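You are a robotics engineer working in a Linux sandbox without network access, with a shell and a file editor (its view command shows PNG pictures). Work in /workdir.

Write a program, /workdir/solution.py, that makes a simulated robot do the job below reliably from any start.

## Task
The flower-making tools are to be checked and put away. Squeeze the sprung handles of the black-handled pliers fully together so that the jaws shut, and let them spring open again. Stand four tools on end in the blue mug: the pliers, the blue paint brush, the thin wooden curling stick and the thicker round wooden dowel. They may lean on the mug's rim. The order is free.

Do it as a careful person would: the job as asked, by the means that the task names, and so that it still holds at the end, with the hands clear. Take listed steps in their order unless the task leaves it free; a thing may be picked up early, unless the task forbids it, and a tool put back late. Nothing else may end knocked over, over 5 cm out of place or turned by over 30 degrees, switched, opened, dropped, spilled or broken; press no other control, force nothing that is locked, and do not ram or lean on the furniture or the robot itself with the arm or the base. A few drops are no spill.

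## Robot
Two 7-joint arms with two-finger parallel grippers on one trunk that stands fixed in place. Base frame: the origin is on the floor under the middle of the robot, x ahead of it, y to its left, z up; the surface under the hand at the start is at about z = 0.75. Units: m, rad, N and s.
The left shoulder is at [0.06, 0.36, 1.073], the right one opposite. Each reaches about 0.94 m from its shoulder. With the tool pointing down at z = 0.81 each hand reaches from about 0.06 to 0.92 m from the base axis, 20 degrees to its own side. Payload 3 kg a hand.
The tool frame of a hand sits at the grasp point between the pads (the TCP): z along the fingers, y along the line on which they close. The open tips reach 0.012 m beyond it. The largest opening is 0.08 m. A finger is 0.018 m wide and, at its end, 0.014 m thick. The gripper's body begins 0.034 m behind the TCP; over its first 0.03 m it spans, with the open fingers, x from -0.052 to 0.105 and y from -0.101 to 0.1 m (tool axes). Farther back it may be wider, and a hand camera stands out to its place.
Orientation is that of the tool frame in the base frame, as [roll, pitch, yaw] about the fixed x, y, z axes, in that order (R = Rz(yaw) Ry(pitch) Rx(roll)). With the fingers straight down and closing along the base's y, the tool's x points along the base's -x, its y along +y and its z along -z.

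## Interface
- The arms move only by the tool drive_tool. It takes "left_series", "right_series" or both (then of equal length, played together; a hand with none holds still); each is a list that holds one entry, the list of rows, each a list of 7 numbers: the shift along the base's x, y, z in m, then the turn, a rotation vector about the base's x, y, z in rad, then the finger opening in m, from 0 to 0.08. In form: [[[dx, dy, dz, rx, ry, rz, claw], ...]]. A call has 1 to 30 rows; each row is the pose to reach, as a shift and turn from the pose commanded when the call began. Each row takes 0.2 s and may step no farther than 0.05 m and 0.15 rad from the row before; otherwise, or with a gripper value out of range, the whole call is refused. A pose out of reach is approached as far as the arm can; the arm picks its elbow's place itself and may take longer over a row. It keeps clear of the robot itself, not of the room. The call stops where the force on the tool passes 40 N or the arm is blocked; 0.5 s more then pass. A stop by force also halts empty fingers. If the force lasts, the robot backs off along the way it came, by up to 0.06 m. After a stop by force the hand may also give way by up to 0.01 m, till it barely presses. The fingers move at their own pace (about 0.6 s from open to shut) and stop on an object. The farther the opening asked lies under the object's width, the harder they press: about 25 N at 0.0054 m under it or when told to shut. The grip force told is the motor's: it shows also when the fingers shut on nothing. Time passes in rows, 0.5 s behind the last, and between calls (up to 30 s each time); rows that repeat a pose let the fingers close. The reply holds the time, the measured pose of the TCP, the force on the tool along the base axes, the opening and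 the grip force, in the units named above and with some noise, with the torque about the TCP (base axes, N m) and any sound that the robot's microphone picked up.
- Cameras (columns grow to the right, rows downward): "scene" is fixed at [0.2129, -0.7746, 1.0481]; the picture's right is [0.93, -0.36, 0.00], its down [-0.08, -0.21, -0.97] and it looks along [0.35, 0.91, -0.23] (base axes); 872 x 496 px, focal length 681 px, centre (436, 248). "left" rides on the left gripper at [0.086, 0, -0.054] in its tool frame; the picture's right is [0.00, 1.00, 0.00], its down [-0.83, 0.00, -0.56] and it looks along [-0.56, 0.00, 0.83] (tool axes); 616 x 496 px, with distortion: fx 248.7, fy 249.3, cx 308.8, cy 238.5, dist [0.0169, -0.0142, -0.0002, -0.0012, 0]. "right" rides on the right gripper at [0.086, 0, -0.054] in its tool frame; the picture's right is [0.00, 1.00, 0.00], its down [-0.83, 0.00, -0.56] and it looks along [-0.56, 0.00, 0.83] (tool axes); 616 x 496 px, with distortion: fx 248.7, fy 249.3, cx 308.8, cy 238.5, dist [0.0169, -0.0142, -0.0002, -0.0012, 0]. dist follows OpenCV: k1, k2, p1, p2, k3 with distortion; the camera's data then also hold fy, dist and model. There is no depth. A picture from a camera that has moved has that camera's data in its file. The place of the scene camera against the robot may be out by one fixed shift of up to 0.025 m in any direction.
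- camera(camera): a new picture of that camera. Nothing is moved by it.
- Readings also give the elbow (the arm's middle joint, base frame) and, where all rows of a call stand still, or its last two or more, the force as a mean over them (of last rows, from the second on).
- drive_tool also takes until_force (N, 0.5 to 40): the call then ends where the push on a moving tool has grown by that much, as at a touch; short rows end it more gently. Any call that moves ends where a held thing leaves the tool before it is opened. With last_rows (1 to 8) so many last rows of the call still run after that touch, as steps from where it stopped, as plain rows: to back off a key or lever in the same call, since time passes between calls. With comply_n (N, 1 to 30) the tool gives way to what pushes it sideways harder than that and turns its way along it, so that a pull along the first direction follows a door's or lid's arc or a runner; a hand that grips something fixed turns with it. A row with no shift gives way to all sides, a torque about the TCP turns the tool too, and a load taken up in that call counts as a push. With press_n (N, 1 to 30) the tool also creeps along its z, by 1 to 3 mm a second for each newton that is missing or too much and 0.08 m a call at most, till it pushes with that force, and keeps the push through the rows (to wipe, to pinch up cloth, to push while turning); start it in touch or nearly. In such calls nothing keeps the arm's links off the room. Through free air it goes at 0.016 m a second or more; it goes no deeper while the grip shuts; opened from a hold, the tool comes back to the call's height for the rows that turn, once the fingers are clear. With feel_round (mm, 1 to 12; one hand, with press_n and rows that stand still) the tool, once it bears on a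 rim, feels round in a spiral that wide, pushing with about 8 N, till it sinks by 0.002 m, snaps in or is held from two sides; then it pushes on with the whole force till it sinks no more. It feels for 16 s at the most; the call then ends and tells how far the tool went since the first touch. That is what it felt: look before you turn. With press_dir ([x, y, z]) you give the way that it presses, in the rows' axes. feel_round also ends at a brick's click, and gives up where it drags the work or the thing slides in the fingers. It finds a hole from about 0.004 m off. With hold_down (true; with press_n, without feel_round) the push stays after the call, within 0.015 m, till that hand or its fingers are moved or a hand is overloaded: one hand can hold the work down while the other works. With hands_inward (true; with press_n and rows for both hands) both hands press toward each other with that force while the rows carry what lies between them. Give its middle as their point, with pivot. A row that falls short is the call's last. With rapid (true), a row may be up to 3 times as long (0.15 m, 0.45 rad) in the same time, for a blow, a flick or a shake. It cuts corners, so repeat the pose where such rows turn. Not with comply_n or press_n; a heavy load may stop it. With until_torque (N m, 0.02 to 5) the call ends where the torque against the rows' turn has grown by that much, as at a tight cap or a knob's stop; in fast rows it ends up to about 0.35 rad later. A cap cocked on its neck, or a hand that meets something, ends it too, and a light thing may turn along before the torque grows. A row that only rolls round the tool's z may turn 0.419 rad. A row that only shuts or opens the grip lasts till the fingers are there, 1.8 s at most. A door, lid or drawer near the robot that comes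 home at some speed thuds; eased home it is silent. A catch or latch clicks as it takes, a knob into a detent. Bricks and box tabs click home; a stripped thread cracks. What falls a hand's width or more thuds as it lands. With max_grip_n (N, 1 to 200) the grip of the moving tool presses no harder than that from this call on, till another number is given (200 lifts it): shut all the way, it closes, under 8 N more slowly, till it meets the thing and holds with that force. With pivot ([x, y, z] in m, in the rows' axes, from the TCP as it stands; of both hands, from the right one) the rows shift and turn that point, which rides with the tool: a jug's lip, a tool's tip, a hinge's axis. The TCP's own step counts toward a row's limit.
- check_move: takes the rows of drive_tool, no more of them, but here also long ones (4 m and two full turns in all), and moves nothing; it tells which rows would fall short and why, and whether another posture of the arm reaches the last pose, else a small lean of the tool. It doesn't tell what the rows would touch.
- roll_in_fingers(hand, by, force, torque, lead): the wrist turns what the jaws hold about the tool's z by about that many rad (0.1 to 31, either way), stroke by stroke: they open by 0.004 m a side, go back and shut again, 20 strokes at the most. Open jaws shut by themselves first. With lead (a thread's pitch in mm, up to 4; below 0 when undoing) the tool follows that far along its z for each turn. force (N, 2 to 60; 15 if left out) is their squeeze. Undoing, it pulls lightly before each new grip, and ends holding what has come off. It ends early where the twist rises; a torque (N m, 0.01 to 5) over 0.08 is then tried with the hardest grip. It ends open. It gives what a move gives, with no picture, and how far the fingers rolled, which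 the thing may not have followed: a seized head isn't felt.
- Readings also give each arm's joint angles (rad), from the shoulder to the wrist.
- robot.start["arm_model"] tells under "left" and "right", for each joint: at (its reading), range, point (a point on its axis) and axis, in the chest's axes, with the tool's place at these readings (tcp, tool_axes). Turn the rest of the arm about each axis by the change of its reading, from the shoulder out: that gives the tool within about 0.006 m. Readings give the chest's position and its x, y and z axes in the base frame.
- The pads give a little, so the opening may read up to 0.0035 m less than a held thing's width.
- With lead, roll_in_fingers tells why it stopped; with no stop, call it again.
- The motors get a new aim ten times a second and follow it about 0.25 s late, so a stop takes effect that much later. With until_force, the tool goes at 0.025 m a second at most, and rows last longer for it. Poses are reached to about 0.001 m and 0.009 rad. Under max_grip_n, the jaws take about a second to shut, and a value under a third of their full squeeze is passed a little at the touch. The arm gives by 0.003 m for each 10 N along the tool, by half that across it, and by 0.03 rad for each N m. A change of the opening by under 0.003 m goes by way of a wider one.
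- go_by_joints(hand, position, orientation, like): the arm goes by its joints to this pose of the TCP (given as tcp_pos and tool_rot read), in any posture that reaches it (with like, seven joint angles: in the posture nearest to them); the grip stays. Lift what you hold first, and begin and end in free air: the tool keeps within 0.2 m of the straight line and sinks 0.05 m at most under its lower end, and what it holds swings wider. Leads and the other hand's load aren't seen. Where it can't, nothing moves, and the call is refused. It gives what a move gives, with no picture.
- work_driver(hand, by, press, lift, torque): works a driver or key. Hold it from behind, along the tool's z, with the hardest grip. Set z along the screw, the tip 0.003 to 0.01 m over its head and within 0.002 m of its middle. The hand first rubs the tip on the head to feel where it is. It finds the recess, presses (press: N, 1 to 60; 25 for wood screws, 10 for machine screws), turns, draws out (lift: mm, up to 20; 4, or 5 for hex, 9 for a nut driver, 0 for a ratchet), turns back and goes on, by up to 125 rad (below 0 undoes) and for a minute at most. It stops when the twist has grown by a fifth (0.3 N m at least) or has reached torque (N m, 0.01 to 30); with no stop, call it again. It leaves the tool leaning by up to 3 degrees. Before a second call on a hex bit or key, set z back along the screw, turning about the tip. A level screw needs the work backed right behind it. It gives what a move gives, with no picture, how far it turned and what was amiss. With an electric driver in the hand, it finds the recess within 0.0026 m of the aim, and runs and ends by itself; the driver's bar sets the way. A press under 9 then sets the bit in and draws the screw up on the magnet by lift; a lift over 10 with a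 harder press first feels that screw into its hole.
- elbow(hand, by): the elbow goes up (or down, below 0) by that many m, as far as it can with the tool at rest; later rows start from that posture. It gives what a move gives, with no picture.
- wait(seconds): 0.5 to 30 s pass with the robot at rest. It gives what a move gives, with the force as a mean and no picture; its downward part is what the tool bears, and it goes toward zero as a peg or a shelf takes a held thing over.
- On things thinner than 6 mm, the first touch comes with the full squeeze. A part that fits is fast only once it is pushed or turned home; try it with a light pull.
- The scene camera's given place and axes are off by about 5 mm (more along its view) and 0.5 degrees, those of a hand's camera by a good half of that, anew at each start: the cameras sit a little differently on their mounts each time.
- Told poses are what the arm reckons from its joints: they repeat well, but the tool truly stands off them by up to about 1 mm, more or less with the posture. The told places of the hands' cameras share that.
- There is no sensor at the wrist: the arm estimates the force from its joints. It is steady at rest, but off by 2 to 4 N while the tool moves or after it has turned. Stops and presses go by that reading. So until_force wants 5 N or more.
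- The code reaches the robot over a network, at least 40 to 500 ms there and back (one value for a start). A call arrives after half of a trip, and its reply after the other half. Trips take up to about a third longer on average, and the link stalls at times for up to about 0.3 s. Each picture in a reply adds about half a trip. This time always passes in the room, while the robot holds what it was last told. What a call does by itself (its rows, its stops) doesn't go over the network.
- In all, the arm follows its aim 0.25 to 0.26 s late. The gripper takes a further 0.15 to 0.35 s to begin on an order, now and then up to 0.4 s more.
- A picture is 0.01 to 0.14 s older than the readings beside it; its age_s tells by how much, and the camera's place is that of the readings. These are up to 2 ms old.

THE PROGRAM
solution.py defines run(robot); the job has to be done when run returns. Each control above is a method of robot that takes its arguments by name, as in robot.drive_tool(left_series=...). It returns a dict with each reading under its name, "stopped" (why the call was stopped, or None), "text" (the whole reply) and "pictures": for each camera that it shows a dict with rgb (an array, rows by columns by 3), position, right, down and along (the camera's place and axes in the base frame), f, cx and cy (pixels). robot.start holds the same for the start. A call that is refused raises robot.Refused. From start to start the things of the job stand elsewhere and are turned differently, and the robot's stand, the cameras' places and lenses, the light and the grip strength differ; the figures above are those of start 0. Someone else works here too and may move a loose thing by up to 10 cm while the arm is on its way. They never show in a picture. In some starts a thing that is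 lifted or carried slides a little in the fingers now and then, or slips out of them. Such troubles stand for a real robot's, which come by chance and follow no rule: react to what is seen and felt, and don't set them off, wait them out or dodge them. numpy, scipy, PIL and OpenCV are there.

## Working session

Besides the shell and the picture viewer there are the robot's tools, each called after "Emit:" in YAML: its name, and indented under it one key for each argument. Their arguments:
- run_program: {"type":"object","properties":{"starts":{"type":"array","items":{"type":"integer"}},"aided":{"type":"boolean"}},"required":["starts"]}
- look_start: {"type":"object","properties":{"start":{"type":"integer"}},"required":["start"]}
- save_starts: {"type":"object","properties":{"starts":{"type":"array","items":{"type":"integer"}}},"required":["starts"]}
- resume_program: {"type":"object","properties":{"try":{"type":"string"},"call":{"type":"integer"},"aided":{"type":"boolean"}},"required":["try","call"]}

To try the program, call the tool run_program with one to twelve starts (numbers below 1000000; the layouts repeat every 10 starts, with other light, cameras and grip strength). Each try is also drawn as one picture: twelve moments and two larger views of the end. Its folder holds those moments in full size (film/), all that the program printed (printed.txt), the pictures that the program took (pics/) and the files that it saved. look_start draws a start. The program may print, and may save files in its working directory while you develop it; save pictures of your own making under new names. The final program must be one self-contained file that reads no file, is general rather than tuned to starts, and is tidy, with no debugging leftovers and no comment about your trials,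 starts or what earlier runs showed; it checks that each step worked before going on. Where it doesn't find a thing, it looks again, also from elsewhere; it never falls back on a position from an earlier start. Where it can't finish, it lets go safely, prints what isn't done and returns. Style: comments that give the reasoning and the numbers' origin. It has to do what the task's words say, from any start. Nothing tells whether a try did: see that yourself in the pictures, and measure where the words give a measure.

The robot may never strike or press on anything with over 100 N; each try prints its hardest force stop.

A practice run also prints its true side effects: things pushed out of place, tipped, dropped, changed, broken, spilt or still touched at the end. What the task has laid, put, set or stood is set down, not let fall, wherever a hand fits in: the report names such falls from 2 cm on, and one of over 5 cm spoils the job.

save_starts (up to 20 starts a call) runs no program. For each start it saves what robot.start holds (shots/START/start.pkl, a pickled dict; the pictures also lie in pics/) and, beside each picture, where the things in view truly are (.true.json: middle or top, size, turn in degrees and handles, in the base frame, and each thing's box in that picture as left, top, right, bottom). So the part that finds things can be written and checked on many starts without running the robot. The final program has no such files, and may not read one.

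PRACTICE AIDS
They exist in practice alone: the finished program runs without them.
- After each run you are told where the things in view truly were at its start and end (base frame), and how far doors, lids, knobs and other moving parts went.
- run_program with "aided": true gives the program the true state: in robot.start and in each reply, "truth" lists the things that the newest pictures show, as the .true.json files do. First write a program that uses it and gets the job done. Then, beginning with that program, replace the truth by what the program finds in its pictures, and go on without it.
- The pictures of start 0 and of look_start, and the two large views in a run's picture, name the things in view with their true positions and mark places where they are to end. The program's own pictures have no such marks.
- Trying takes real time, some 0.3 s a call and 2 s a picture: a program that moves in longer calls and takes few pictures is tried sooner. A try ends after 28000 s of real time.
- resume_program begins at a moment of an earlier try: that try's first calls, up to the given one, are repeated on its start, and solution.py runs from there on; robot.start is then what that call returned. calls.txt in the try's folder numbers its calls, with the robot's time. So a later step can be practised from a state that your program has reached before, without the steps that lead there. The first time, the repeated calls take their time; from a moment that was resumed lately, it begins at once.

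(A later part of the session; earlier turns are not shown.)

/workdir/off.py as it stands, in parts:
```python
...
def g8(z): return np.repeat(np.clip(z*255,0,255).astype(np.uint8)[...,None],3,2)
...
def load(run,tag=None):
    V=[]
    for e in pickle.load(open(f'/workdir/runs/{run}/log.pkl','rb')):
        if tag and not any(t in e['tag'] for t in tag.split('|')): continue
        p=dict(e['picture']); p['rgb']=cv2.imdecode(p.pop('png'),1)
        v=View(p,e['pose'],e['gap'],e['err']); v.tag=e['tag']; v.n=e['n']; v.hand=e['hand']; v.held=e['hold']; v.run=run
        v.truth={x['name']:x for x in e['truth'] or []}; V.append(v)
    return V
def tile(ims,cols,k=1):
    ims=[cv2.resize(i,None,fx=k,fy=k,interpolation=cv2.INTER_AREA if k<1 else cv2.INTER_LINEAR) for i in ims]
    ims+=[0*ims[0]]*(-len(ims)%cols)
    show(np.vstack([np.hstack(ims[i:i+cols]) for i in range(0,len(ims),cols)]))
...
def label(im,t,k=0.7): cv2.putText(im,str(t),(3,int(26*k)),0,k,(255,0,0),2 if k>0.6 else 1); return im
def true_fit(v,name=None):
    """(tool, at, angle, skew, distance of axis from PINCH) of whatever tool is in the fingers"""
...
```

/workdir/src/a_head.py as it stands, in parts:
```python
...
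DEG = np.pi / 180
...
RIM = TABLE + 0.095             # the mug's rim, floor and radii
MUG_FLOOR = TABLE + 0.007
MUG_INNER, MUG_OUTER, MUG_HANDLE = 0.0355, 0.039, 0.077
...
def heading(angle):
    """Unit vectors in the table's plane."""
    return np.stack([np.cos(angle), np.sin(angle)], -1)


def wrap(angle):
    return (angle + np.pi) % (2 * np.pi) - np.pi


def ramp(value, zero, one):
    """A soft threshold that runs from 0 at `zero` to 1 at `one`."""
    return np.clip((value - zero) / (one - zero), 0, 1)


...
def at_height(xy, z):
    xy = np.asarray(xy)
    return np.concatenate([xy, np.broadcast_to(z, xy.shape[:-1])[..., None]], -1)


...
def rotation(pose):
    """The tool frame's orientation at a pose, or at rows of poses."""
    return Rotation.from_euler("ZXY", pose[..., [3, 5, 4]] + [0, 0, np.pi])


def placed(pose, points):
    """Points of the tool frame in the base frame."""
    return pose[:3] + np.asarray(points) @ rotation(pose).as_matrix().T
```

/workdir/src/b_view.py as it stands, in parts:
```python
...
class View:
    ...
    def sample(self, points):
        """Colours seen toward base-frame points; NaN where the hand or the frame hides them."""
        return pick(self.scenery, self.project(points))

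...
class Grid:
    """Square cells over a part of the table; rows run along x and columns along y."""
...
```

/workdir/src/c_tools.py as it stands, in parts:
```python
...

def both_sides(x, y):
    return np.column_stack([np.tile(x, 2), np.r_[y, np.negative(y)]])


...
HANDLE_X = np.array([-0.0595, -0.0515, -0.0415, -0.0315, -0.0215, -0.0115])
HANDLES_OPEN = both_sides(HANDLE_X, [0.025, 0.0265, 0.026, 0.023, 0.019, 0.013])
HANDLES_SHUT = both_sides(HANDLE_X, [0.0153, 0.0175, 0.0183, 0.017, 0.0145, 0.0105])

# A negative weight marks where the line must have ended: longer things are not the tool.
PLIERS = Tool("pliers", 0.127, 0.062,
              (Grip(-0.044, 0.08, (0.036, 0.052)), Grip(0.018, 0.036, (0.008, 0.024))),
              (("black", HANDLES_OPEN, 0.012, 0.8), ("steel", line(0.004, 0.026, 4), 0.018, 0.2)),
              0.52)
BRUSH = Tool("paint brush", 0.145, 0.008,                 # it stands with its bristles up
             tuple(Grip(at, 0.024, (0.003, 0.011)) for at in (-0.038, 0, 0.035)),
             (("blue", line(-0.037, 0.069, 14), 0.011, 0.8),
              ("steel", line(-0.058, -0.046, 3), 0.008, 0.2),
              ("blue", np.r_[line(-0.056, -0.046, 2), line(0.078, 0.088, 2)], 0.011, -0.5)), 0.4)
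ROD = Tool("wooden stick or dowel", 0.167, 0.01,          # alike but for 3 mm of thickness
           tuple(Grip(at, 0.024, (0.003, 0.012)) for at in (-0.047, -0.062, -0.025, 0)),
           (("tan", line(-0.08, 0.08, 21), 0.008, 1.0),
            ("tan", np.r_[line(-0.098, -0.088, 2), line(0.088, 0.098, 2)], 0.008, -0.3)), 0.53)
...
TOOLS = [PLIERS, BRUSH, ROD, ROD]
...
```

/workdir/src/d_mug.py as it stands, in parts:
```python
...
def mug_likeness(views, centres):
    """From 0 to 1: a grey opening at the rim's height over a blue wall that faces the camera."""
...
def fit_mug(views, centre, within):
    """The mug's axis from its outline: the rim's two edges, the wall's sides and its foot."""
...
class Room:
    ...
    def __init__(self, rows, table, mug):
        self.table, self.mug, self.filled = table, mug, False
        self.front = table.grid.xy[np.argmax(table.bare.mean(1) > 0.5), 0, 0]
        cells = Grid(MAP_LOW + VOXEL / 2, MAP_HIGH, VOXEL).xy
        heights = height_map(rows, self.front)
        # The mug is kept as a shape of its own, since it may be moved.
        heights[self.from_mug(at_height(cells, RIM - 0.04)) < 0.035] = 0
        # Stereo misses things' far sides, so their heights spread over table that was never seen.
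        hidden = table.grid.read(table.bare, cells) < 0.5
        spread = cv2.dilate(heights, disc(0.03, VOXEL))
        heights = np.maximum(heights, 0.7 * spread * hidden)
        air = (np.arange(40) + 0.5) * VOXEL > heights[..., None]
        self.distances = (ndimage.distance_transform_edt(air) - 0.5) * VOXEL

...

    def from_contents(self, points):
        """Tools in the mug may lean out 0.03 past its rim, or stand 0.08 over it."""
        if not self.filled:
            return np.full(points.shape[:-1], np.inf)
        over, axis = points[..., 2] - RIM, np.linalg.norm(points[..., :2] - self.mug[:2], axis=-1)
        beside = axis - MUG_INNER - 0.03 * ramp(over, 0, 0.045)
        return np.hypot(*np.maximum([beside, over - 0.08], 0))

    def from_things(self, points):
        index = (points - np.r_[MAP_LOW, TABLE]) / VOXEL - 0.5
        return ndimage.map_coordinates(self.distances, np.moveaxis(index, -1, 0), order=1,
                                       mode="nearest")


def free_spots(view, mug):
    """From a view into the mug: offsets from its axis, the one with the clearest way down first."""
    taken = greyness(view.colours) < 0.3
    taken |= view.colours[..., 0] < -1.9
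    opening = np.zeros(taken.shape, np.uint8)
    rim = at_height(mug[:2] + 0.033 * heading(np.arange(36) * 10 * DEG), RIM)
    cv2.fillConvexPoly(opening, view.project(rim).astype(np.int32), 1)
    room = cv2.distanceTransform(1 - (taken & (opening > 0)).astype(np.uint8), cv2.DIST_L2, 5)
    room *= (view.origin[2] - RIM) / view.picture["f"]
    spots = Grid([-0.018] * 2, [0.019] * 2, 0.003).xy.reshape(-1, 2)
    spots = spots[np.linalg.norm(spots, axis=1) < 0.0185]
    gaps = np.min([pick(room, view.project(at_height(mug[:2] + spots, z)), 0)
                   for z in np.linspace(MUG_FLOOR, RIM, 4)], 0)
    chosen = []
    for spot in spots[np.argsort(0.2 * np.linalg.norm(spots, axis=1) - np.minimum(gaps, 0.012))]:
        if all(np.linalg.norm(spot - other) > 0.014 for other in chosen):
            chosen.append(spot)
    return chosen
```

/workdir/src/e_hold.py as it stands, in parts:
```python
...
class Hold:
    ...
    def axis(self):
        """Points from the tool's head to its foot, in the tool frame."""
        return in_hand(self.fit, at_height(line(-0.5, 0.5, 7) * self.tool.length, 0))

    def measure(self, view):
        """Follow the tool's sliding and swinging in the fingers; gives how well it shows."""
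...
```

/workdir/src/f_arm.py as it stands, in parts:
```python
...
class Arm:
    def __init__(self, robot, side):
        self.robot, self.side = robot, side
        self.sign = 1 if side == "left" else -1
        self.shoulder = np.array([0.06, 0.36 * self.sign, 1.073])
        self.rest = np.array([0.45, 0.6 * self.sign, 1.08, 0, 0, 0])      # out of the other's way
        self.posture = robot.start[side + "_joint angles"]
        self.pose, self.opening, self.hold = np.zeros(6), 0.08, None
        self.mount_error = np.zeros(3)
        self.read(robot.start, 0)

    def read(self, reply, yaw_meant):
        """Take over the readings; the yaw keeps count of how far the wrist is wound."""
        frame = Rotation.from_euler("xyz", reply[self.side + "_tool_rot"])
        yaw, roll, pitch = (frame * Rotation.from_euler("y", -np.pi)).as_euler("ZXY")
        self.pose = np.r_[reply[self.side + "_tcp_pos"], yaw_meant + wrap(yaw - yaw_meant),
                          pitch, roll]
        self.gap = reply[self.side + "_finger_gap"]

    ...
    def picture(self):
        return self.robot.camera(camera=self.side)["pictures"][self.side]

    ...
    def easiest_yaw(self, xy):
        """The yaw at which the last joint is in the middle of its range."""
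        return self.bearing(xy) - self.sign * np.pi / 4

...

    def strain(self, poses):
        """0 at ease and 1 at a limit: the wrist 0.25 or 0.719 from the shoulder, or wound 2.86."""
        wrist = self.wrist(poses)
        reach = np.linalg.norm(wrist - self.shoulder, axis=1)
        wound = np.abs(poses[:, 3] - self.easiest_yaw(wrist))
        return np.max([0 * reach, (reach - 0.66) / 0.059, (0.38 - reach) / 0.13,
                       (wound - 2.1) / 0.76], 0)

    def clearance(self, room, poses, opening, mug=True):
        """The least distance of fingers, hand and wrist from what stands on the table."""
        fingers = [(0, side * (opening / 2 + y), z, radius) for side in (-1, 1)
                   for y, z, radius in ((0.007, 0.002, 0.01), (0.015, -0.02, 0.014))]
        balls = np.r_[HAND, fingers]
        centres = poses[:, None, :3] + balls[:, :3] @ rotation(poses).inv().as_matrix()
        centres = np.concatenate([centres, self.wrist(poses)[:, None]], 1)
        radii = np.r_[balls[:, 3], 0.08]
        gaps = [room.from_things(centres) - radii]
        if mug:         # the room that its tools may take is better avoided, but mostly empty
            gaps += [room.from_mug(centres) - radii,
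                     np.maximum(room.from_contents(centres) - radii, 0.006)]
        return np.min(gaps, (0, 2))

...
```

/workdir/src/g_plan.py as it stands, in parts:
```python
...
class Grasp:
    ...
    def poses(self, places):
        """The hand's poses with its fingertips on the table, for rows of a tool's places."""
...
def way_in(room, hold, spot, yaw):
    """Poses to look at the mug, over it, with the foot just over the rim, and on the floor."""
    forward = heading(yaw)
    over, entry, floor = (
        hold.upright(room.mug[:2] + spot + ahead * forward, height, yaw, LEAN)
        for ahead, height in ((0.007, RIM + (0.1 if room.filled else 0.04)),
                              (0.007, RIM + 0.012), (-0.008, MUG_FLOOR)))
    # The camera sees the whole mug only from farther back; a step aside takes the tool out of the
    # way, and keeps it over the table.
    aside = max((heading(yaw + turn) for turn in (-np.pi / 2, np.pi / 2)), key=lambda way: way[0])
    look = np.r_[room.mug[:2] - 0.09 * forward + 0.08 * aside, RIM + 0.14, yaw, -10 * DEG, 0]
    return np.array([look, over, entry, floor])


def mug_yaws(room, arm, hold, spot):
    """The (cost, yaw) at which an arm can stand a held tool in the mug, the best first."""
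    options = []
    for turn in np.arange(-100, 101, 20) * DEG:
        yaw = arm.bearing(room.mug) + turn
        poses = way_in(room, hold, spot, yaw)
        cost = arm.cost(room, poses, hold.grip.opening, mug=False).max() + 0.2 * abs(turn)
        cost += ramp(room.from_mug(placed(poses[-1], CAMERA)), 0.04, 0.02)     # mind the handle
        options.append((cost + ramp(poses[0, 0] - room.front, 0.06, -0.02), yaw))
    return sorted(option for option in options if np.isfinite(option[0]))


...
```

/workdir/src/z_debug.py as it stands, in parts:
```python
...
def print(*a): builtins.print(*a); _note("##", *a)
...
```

View /tmp/m.png

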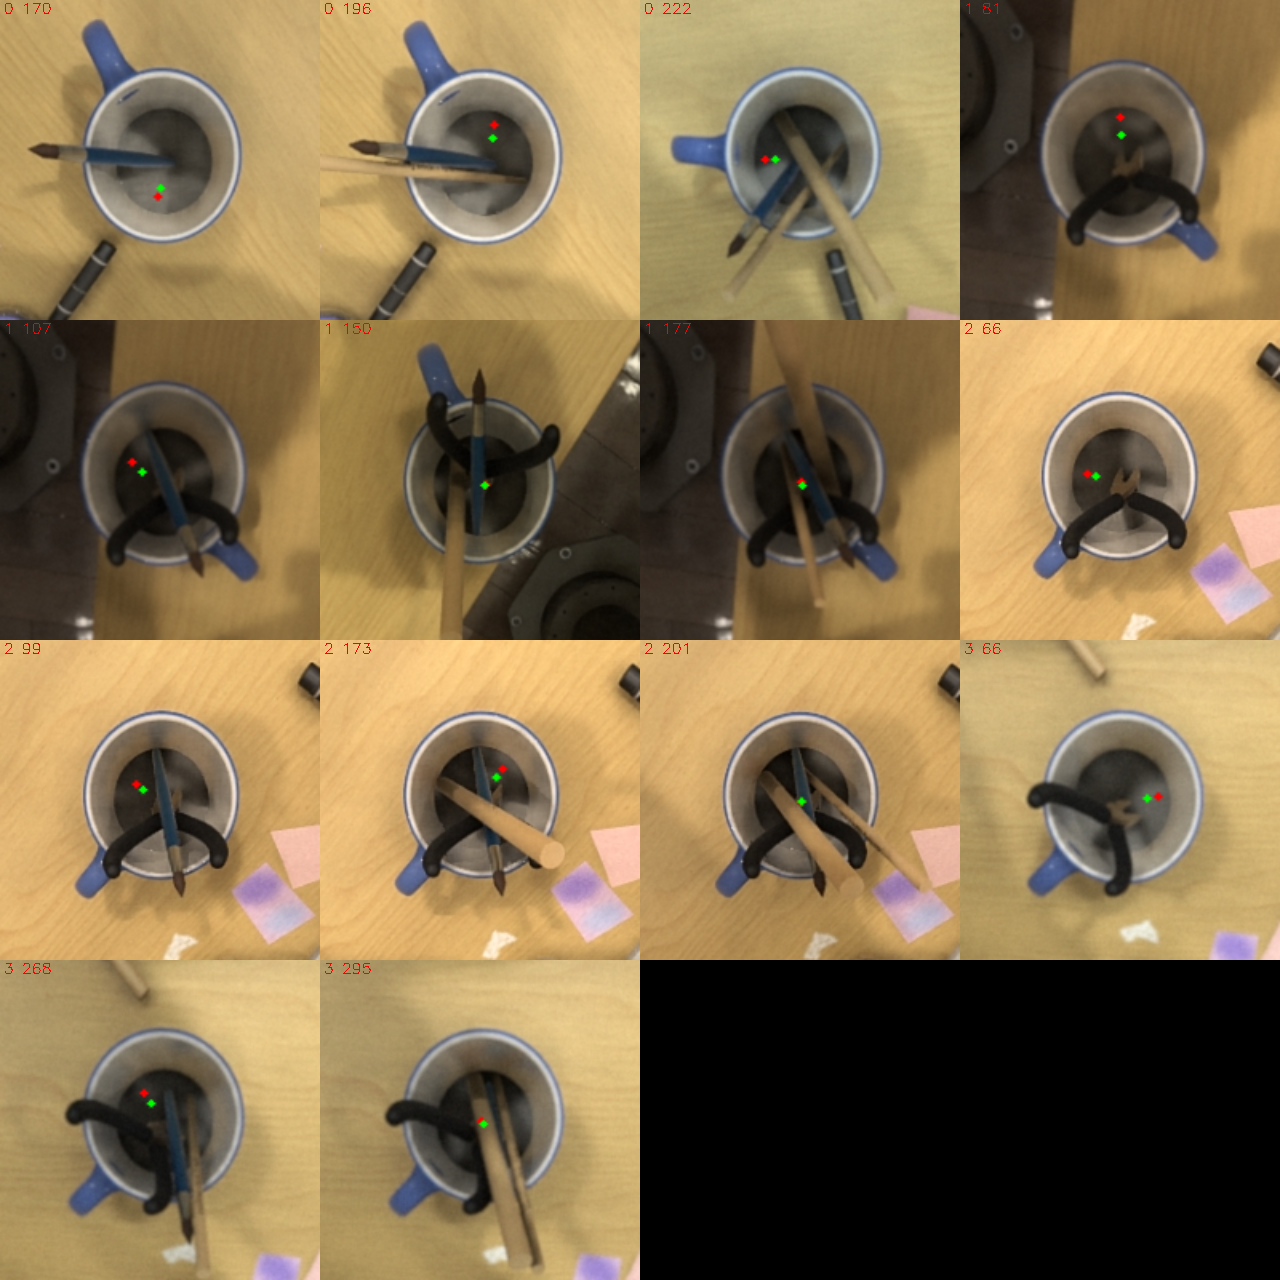

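```bash
cd /workdir && cat > /tmp/a2.py <<'E'
exec(open('/workdir/off.py').read())
V=[v for s in range(4) for v in load(f'007_start{s}','look_into_mug')]
ims=[]
for v in V:
    t=v.truth['spare mug']; c=np.array(t.get('top',t.get('centre'))[:2]); f,sc=fit_mug([v],c,0.02)
    g=Grid([-0.04]*2,[0.04]*2,0.001); r=np.linalg.norm(g.xy,axis=-1)
    col=v.sample(at_height(f+g.xy,RIM)); wall=np.median(col[(r>0.03)&(r<0.034)],0); col=col-wall
    print(v.run,v.n,np.round((f-c)*1e3,1),round(sc),wall, np.percentile(col[r<0.022][:,0],[2,25,50,75]))
    ims+= [g8((col[...,2]-col[...,1])+0.5), g8(col[...,0]/3+0.9)]
tile(ims,8,2)
E
python3 /tmp/a2.py
```

```text
007_start0 170 [-0.4  1.4] 134 [-0.206 -0.108  0.333] [-1.04  -0.837 -0.631 -0.268]
007_start0 196 [-0.2  1. ] 143 [-0.266 -0.104  0.325] [-1.174 -0.869 -0.731 -0.35 ]
007_start0 222 [-2.4  1. ] 140 [-0.359 -0.086  0.302] [-1.357 -1.022 -0.79  -0.373]
007_start1 81 [1.  2.4] 123 [-0.476 -0.114  0.353] [-1.614 -1.037 -0.811 -0.533]
007_start1 107 [1. 2.] 119 [-0.584 -0.116  0.361] [-1.805 -1.13  -0.945 -0.603]
007_start1 150 [-0.4  2.4] 81 [-0.775 -0.104  0.33 ] [-2.062 -1.169 -0.885 -0.556]
007_start1 177 [0.6 2. ] 72 [-0.727 -0.106  0.356] [-1.761 -1.082 -0.783 -0.534]
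007_start2 66 [-1.6  0.4] 109 [-0.275 -0.106  0.317] [-1.55  -1.018 -0.874 -0.552]
007_start2 99 [-1.6  0.8] 103 [-0.374 -0.104  0.324] [-1.711 -1.054 -0.818 -0.586]
007_start2 173 [-2.   0.4] 104 [-0.415 -0.08   0.289] [-1.732 -1.133 -0.675 -0.214]
007_start2 201 [-2.   0.4] 94 [-0.402 -0.073  0.289] [-1.875 -1.232 -0.699 -0.246]
007_start3 66 [-0.4  1. ] 122 [-0.292 -0.094  0.298] [-1.512 -0.995 -0.798 -0.38 ]
007_start3 268 [-0.6  0.8] 95 [-0.537 -0.096  0.317] [-1.629 -1.211 -0.964 -0.654]
007_start3 295 [-0.6  1.4] 112 [-0.539 -0.071  0.291] [-1.778 -1.197 -0.741 -0.28 ]
```

View /tmp/m.png

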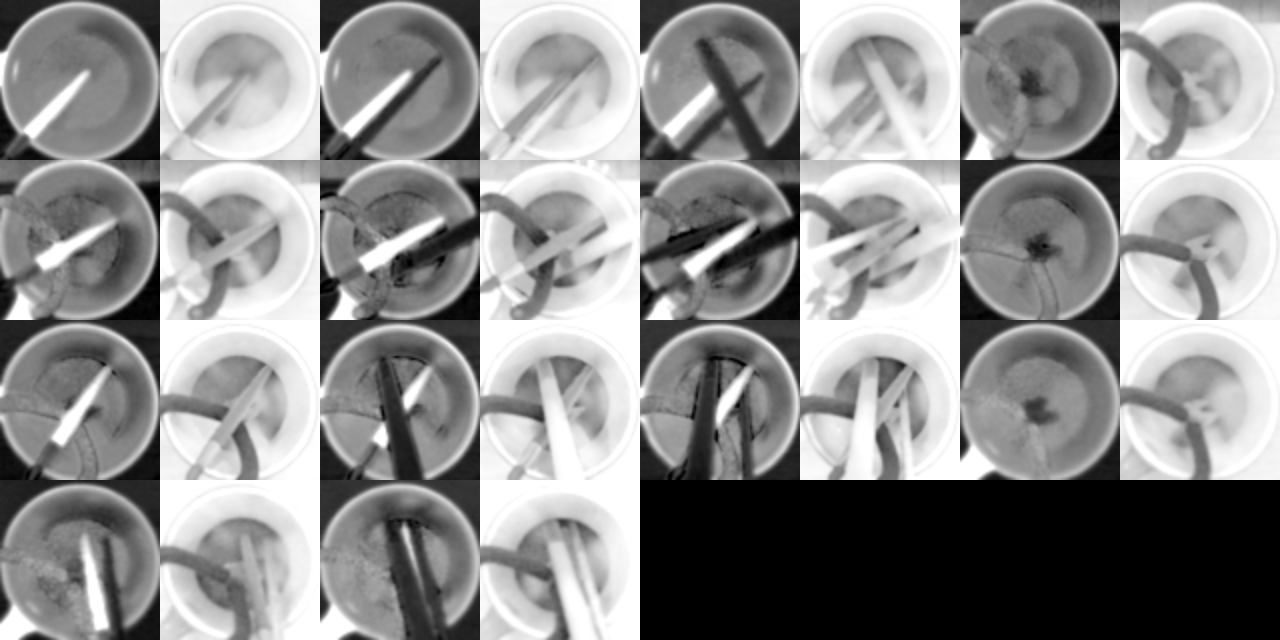

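```bash
cd /workdir && cat > /tmp/a3.py <<'E'
exec(open('/workdir/off.py').read())
V=[v for s in (1,2) for v in load(f'007_start{s}','stand_in_mug')]
ims=[]
for v in V:
    tool={t.name:t for t in TOOLS}[v.held[0]]; h=Hold(tool,tool.grips[0],v.held[2].copy()); sc=h.measure(v)
    t=v.truth.get('spare mug'); c=np.array(t.get('top',t.get('centre'))[:2]) if t else c; f,ms=fit_mug([v],c,0.02)
    tf=true_fit(v)
    print(v.run,v.n,tool.name[:6],round(sc),h.fit[:2]/[1e-3,DEG],tf and tf[2][:2]/[1e-3,DEG],'foot z',round(placed(v.pose,h.axis()[-1])[2]-RIM,3),'cam z',round(v.origin[2]-RIM,3),'mug',np.round((f-c)*1e3,1),round(ms),mug_likeness([v],c[None]))
    ims.append(label(v.picture['rgb'].copy()[:400,108:508],v.n))
tile(ims[:12],6,0.53)
E
python3 /tmp/a3.py
```

```text
007_start1 68 pliers 299 [-42.5   29.25] [-43.22   30.907] foot z 0.065 cam z 0.17 mug [-0.4 -1. ] 205 [0.843]
007_start1 72 pliers 263 [-42.5  30. ] [-43.111  31.073] foot z 0.012 cam z 0.085 mug [ 1.4 -2. ] 188 [0.]
007_start1 75 pliers 201 [-43.25  30.4 ] [-43.195  31.011] foot z -0.02 cam z 0.054 mug [-0.4 -1.6] 133 [0.]
007_start1 94 paint  427 [-45.    20.35] [-45.146  20.804] foot z 0.072 cam z 0.169 mug [ 0. -1.] 193 [0.857]
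007_start1 98 paint  400 [-48.5  21.1] [-43.125  20.413] foot z 0.008 cam z 0.082 mug [ 1.8 -1.6] 6 [0.]
007_start1 101 paint  386 [-45.5   22.15] [-42.896  20.386] foot z -0.018 cam z 0.054 mug [ 3.4 -1. ] 58 [0.]
007_start1 137 wooden 342 [-48.5  43.9] [-49.202  42.688] foot z 0.025 cam z 0.181 mug [-2.  4.] 146 [0.635]
007_start1 141 wooden 314 [-48.5  43.6] [-48.007  43.075] foot z 0.011 cam z 0.139 mug [-0.6  3.4] 122 [0.]
007_start1 144 wooden 276 [-48.5   43.55] [-47.849  42.514] foot z -0.02 cam z 0.107 mug [-0.4  4. ] 172 [0.]
007_start1 164 wooden 356 [-48.5   45.75] [-48.164  44.801] foot z 0.022 cam z 0.169 mug [ 0. -1.] 148 [0.506]
007_start1 168 wooden 374 [-49.25  46.05] [-48.077  44.909] foot z 0.012 cam z 0.14 mug [ 1.6 -2. ] 65 [0.]
007_start1 171 wooden 357 [-49.25  46.05] [-47.986  44.909] foot z -0.02 cam z 0.108 mug [ 1.4 -1. ] 99 [0.]
007_start2 51 pliers 176 [-41.75  28.6 ] [-43.213  30.25 ] foot z 0.066 cam z 0.179 mug [-0.4 -2. ] 183 [0.778]
007_start2 55 pliers 257 [-43.25  30.  ] [-43.364  30.921] foot z 0.01 cam z 0.08 mug [ 1.  -1.4] 114 [0.]
007_start2 58 pliers 213 [-42.5  30. ] [-42.867  30.607] foot z -0.019 cam z 0.053 mug [-1.  1.] 154 [0.]
007_start2 84 paint  296 [-35.75  38.6 ] [-37.545  40.318] foot z 0.052 cam z 0.18 mug [-0.4 -2. ] 183 [0.782]
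007_start2 88 paint  302 [-35.75  38.55] [-36.897  39.694] foot z 0.013 cam z 0.105 mug [-2.  1.] 118 [0.]
007_start2 91 paint  298 [-35.75  38.2 ] [-37.355  39.692] foot z -0.019 cam z 0.072 mug [-1.6  0.4] 171 [0.64]
007_start2 112 wooden 262 [-46.25  18.25] [-47.323  19.801] foot z 0.07 cam z 0.179 mug [0.4 1.4] 126 [0.751]
007_start2 160 wooden 285 [-60.5   39.65] None foot z 0.023 cam z 0.18 mug [0.4 1. ] 127 [0.732]
007_start2 164 wooden 300 [-59.75  39.3 ] [-59.582  49.892] foot z 0.013 cam z 0.144 mug [2.  0.6] 51 [0.]
007_start2 167 wooden 286 [-60.5   39.25] [-60.328  49.09 ] foot z -0.021 cam z 0.11 mug [1. 1.] 59 [0.]
007_start2 188 wooden 230 [-45.5   26.45] [-46.336  30.087] foot z 0.055 cam z 0.179 mug [0.6 1.4] 123 [0.745]
007_start2 192 wooden 342 [-46.75  30.  ] [-46.65   30.088] foot z 0.01 cam z 0.103 mug [-20.8 -20.8] 0 [0.]
007_start2 195 wooden 327 [-46.75  30.35] [-46.521  29.811] foot z -0.02 cam z 0.078 mug [3.  0.4] 29 [0.]
```

View /tmp/m.png

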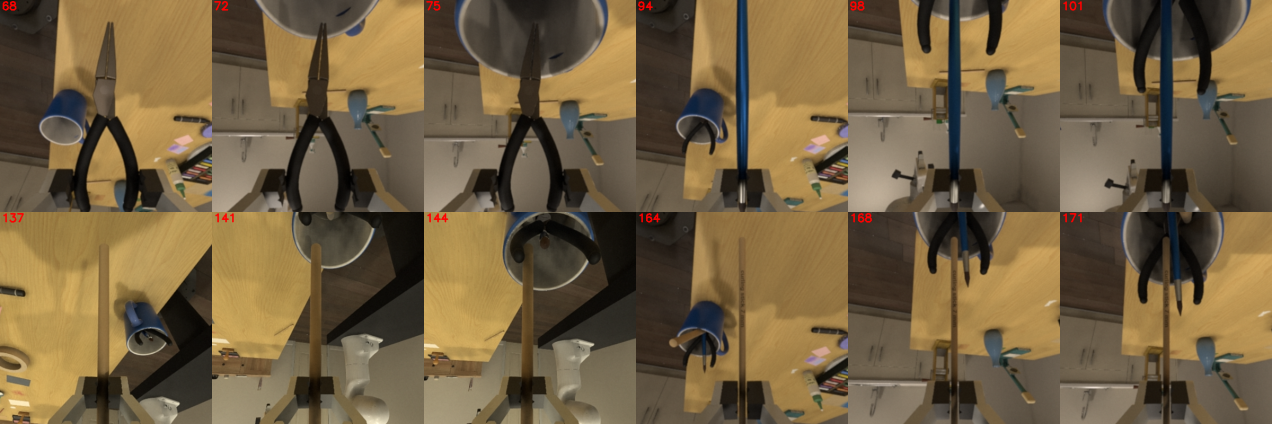

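```bash
cd /workdir && python3 - <<'E'
import re
def sub(f,a,b):
    s=open(f).read(); assert s.count(a)==1,(f,a,s.count(a)); open(f,'w').write(s.replace(a,b))
def between(f,a,b,new):
    s=open(f).read(); i=s.index(a); j=s.index(b,i) if b else len(s); open(f,'w').write(s[:i]+new+s[j:])

# ---- tools
f='src/c_tools.py'
between(f,"def both_sides","# A negative weight",'''# The middle lines of the pliers' handles when they are sprung open.
HANDLES = np.array([(x, side * y) for side in (-1, 1) for x, y in zip(
    np.linspace(-0.0595, -0.0115, 6), (0.025, 0.0265, 0.026, 0.023, 0.019, 0.013))])

''')
sub(f,"HANDLES_OPEN","HANDLES")

# ---- mug
f='src/d_mug.py'
sub(f,"self.table, self.mug, self.filled = table, mug, False","self.table, self.mug = table, mug\n        self.tallest = 0                # how far the tools in the mug may stand over its rim")
between(f,"    def from_contents","    def from_things",'''    def add_to_mug(self, tool):
        self.tallest = max(self.tallest, MUG_FLOOR + tool.length - RIM)

    def from_contents(self, points):
        """A rod that stands slantwise across the mug leans out 0.03 past its rim."""
        over, axis = points[..., 2] - RIM, np.linalg.norm(points[..., :2] - self.mug[:2], axis=-1)
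        beside = axis - MUG_INNER - 0.03 * ramp(np.minimum(over, self.tallest), 0, 0.045)
        return np.hypot(*np.maximum([beside, over - self.tallest], 0))

''')
between(f,"def free_spots",None,'''class Opening:
    """What a view from straight above shows inside the mug's rim."""

    def __init__(self, view, mug):
        self.grid = Grid([-0.04] * 2, [0.04] * 2, 0.001)
        radius = np.linalg.norm(self.grid.xy, axis=-1)
        inside = radius < MUG_INNER - 0.0015
        wall = inside & (radius > 0.028)                  # farther in lies the dim floor
        colours = np.nan_to_num(view.sample(at_height(mug[:2] + self.grid.xy, RIM)))
        light, red, blue = np.moveaxis(colours - np.median(colours[wall], 0), -1, 0)
        self.masks = {PLIERS: wall & (light < -1.1),
                      BRUSH: inside & (blue - red > 0.3),
                      ROD: inside & (blue - red < -0.22) & (light > -0.6)}

    def area(self, tool):
        """Square millimetres in that kind of tool's colour."""
        return self.masks[tool].sum()

    def free_spots(self):
        """Offsets from the mug's axis, the one in the emptiest sector first."""
        taken = np.any(list(self.masks.values()), 0).astype(np.float32)
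        ways = heading(np.arange(36) * 10 * DEG)
        crowd = self.grid.read(taken, ways[:, None] * np.arange(0.01, 0.034, 0.002)[:, None])
        crowd = ndimage.gaussian_filter1d(np.minimum(crowd.mean(1), 0.3), 3, mode="wrap")
        chosen = []
        for way in ways[np.argsort(crowd)]:
            if all(way @ other < 0.5 for other in chosen):
                chosen.append(way)
        return [way * MUG_INNER / 2 for way in chosen]
''')

# ---- arm
f='src/f_arm.py'
between(f,"    def strain","    def clearance",'''    def strain(self, poses):
        """0 at ease and 1 at a limit of the arm's model.

        The wrist stays 0.25 to 0.719 from the shoulder and winds 2.86 either way. It bends back
        by 0.57 at most, and is unsteady when straight. The upper arm spans 0.327, and the forearm
        0.393 at 12 degrees to its own axis.
        """
        wrist = self.wrist(poses)
        reach = np.linalg.norm(wrist - self.shoulder, axis=1)
        wound = np.abs(poses[:, 3] - self.easiest_yaw(wrist))
        hand = np.sum(rotation(poses).apply([0, 0, 1]) * (wrist - self.shoulder), 1) / reach
        forearm = np.minimum(1, (reach ** 2 + 0.393 ** 2 - 0.327 ** 2) / (2 * 0.393 * reach))
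        bend = np.arccos(hand) - np.arccos(forearm) - 12 * DEG
        return np.max([0 * reach, (reach - 0.66) / 0.059, (0.38 - reach) / 0.13,
                       (wound - 2.1) / 0.76, (0.4 - bend) / 0.85], 0)

''')
sub(f,"self.pose, self.opening, self.hold = np.zeros(6), 0.08, None","self.pose, self.opening, self.gap, self.hold = np.zeros(6), 0.08, 0.08, None")
f='src/g_plan.py'
sub(f,"RIM + (0.1 if room.filled else 0.04)","RIM + 0.02 + room.tallest")
sub(f,"    forward = heading(yaw)\n","    forward = heading(yaw)\n    spot = spot - 0.35 * (spot @ forward) * forward       # the slant takes up room that way\n")
sub(f,"0.2 * abs(turn)","0.1 * abs(turn)")
sub(f,"np.arange(-100, 101, 20)","np.arange(-120, 121, 15)")
E
cat /tmp/t6.py; cat > /tmp/a4.py <<'E'
exec(open('/workdir/off.py').read())
import re
class R: start=pickle.load(open('/workdir/shots/0/start.pkl','rb'))
A={h:Arm(R,h) for h in('left','right')}
rows=[]
for f in glob.glob('/workdir/runs/007*/trace.txt'):
    for l in open(f):
        m=re.match(r'\d+ (\S+) (left|right) t=\S+ \[(.*?)\] \[(.*?)\].* q \[(.*?)\]',l)
        if m and 'sweep' not in l:
            p=np.r_[np.fromstring(m[3],sep=','),np.fromstring(m[4],sep=' ')*DEG][None]; q=np.fromstring(m[5],sep=' '); a=A[m[2]]
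            w=a.wrist(p); reach=np.linalg.norm(w-a.shoulder,axis=1)
            hand = np.sum(rotation(p).apply([0, 0, 1]) * (w - a.shoulder), 1) / reach
            forearm = np.minimum(1, (reach ** 2 + 0.393 ** 2 - 0.327 ** 2) / (2 * 0.393 * reach))
            bend = np.arccos(hand) - np.arccos(forearm) - 12 * DEG
            rows.append((bend[0],q[5],q[4],a.sign*wrap(p[0,3]-a.easiest_yaw(w)[0]),q[6]+0.785,a.sign))
rows=np.array(rows); r=rows[np.argsort(rows[:,0])]
print(r[r[:,0]<0.4][::6,:3].T); print(r[np.abs(r[:,4])>1.7][::5,2:].T)
E
python3 /tmp/a4.py
```

```text
exec(open('/workdir/off.py').read())
class R:
    start=pickle.load(open('/workdir/shots/0/start.pkl','rb'))
Arm.can_go=lambda s,w: True
for s in range(10):
    V=[v for v in load_old(f'004_start{s}',s) if v.tag=='sweep']
    T={}
    for v in V: T.update(v.truth)
    tab=TableTop(V,Grid(MAP_LOW,MAP_HIGH,CELL)); room=Room([V[:5],V[5:]],tab,find_mug(V,MAP_LOW,MAP_HIGH))
    arms=[Arm(R,h) for h in('left','right')]
    for a in arms: a.pose=a.rest.copy()
    L=[(t,true_place(T,n)) for t,n in zip(TOOLS,('black-handled pliers','blue paint brush','wooden curling stick','long wooden dowel'))]
    while L:
        t,p=L.pop(0); t0=time.time()
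        try:
            g,e=choose_grasp(room,arms,t,p,L,np.zeros(2)); P=g.pose(e)[None]; y=mug_yaws(room,g.arm,g.hold(t),np.zeros(2))[:1]
            print(s,t.name[:6],g.arm.side,g.grip.at,g.backward,round(g.pitch/DEG),round(g.roll/DEG),g.stopover,'strain',g.arm.strain(P),'clr',g.arm.clearance(room,P,g.grip.opening),[(round(float(c),2),round((a-g.arm.bearing(room.mug))/DEG)) for c,a in y],f'{time.time()-t0:.1f}s')
        except Trouble as e: print(s,t.name,e)
        room.filled=True
[[-0.982 -0.68  -0.564 -0.519 -0.492 -0.432 -0.379 -0.338 -0.296 -0.278 -0.19  -0.182 -0.162 -0.15  -0.13  -0.112 -0.079 -0.045  0.009  0.038  0.084  0.135  0.172  0.27   0.294  0.361]
 [ 0.5    0.5    0.4   -0.6   -0.5   -0.4    0.2   -0.3   -0.3    0.1    0.7    0.7   -0.2   -0.2   -0.1   -0.1    0.    -0.     0.     0.1    0.1    0.1    0.2    0.3    0.3    0.4  ]
 [-2.9    2.5    2.4    0.4   -0.5    0.1    2.2    0.2   -0.4    1.9    1.8    1.8    0.2   -0.1   -0.4   -0.3    0.9   -0.1   -0.3   -0.3   -0.1    0.1    0.     0.3    0.    -0.4  ]]
[[ 2.5    2.3    2.2  ]
 [ 0.426  0.413  0.398]
 [-2.015 -1.815 -1.715]
 [ 1.     1.     1.   ]]
```

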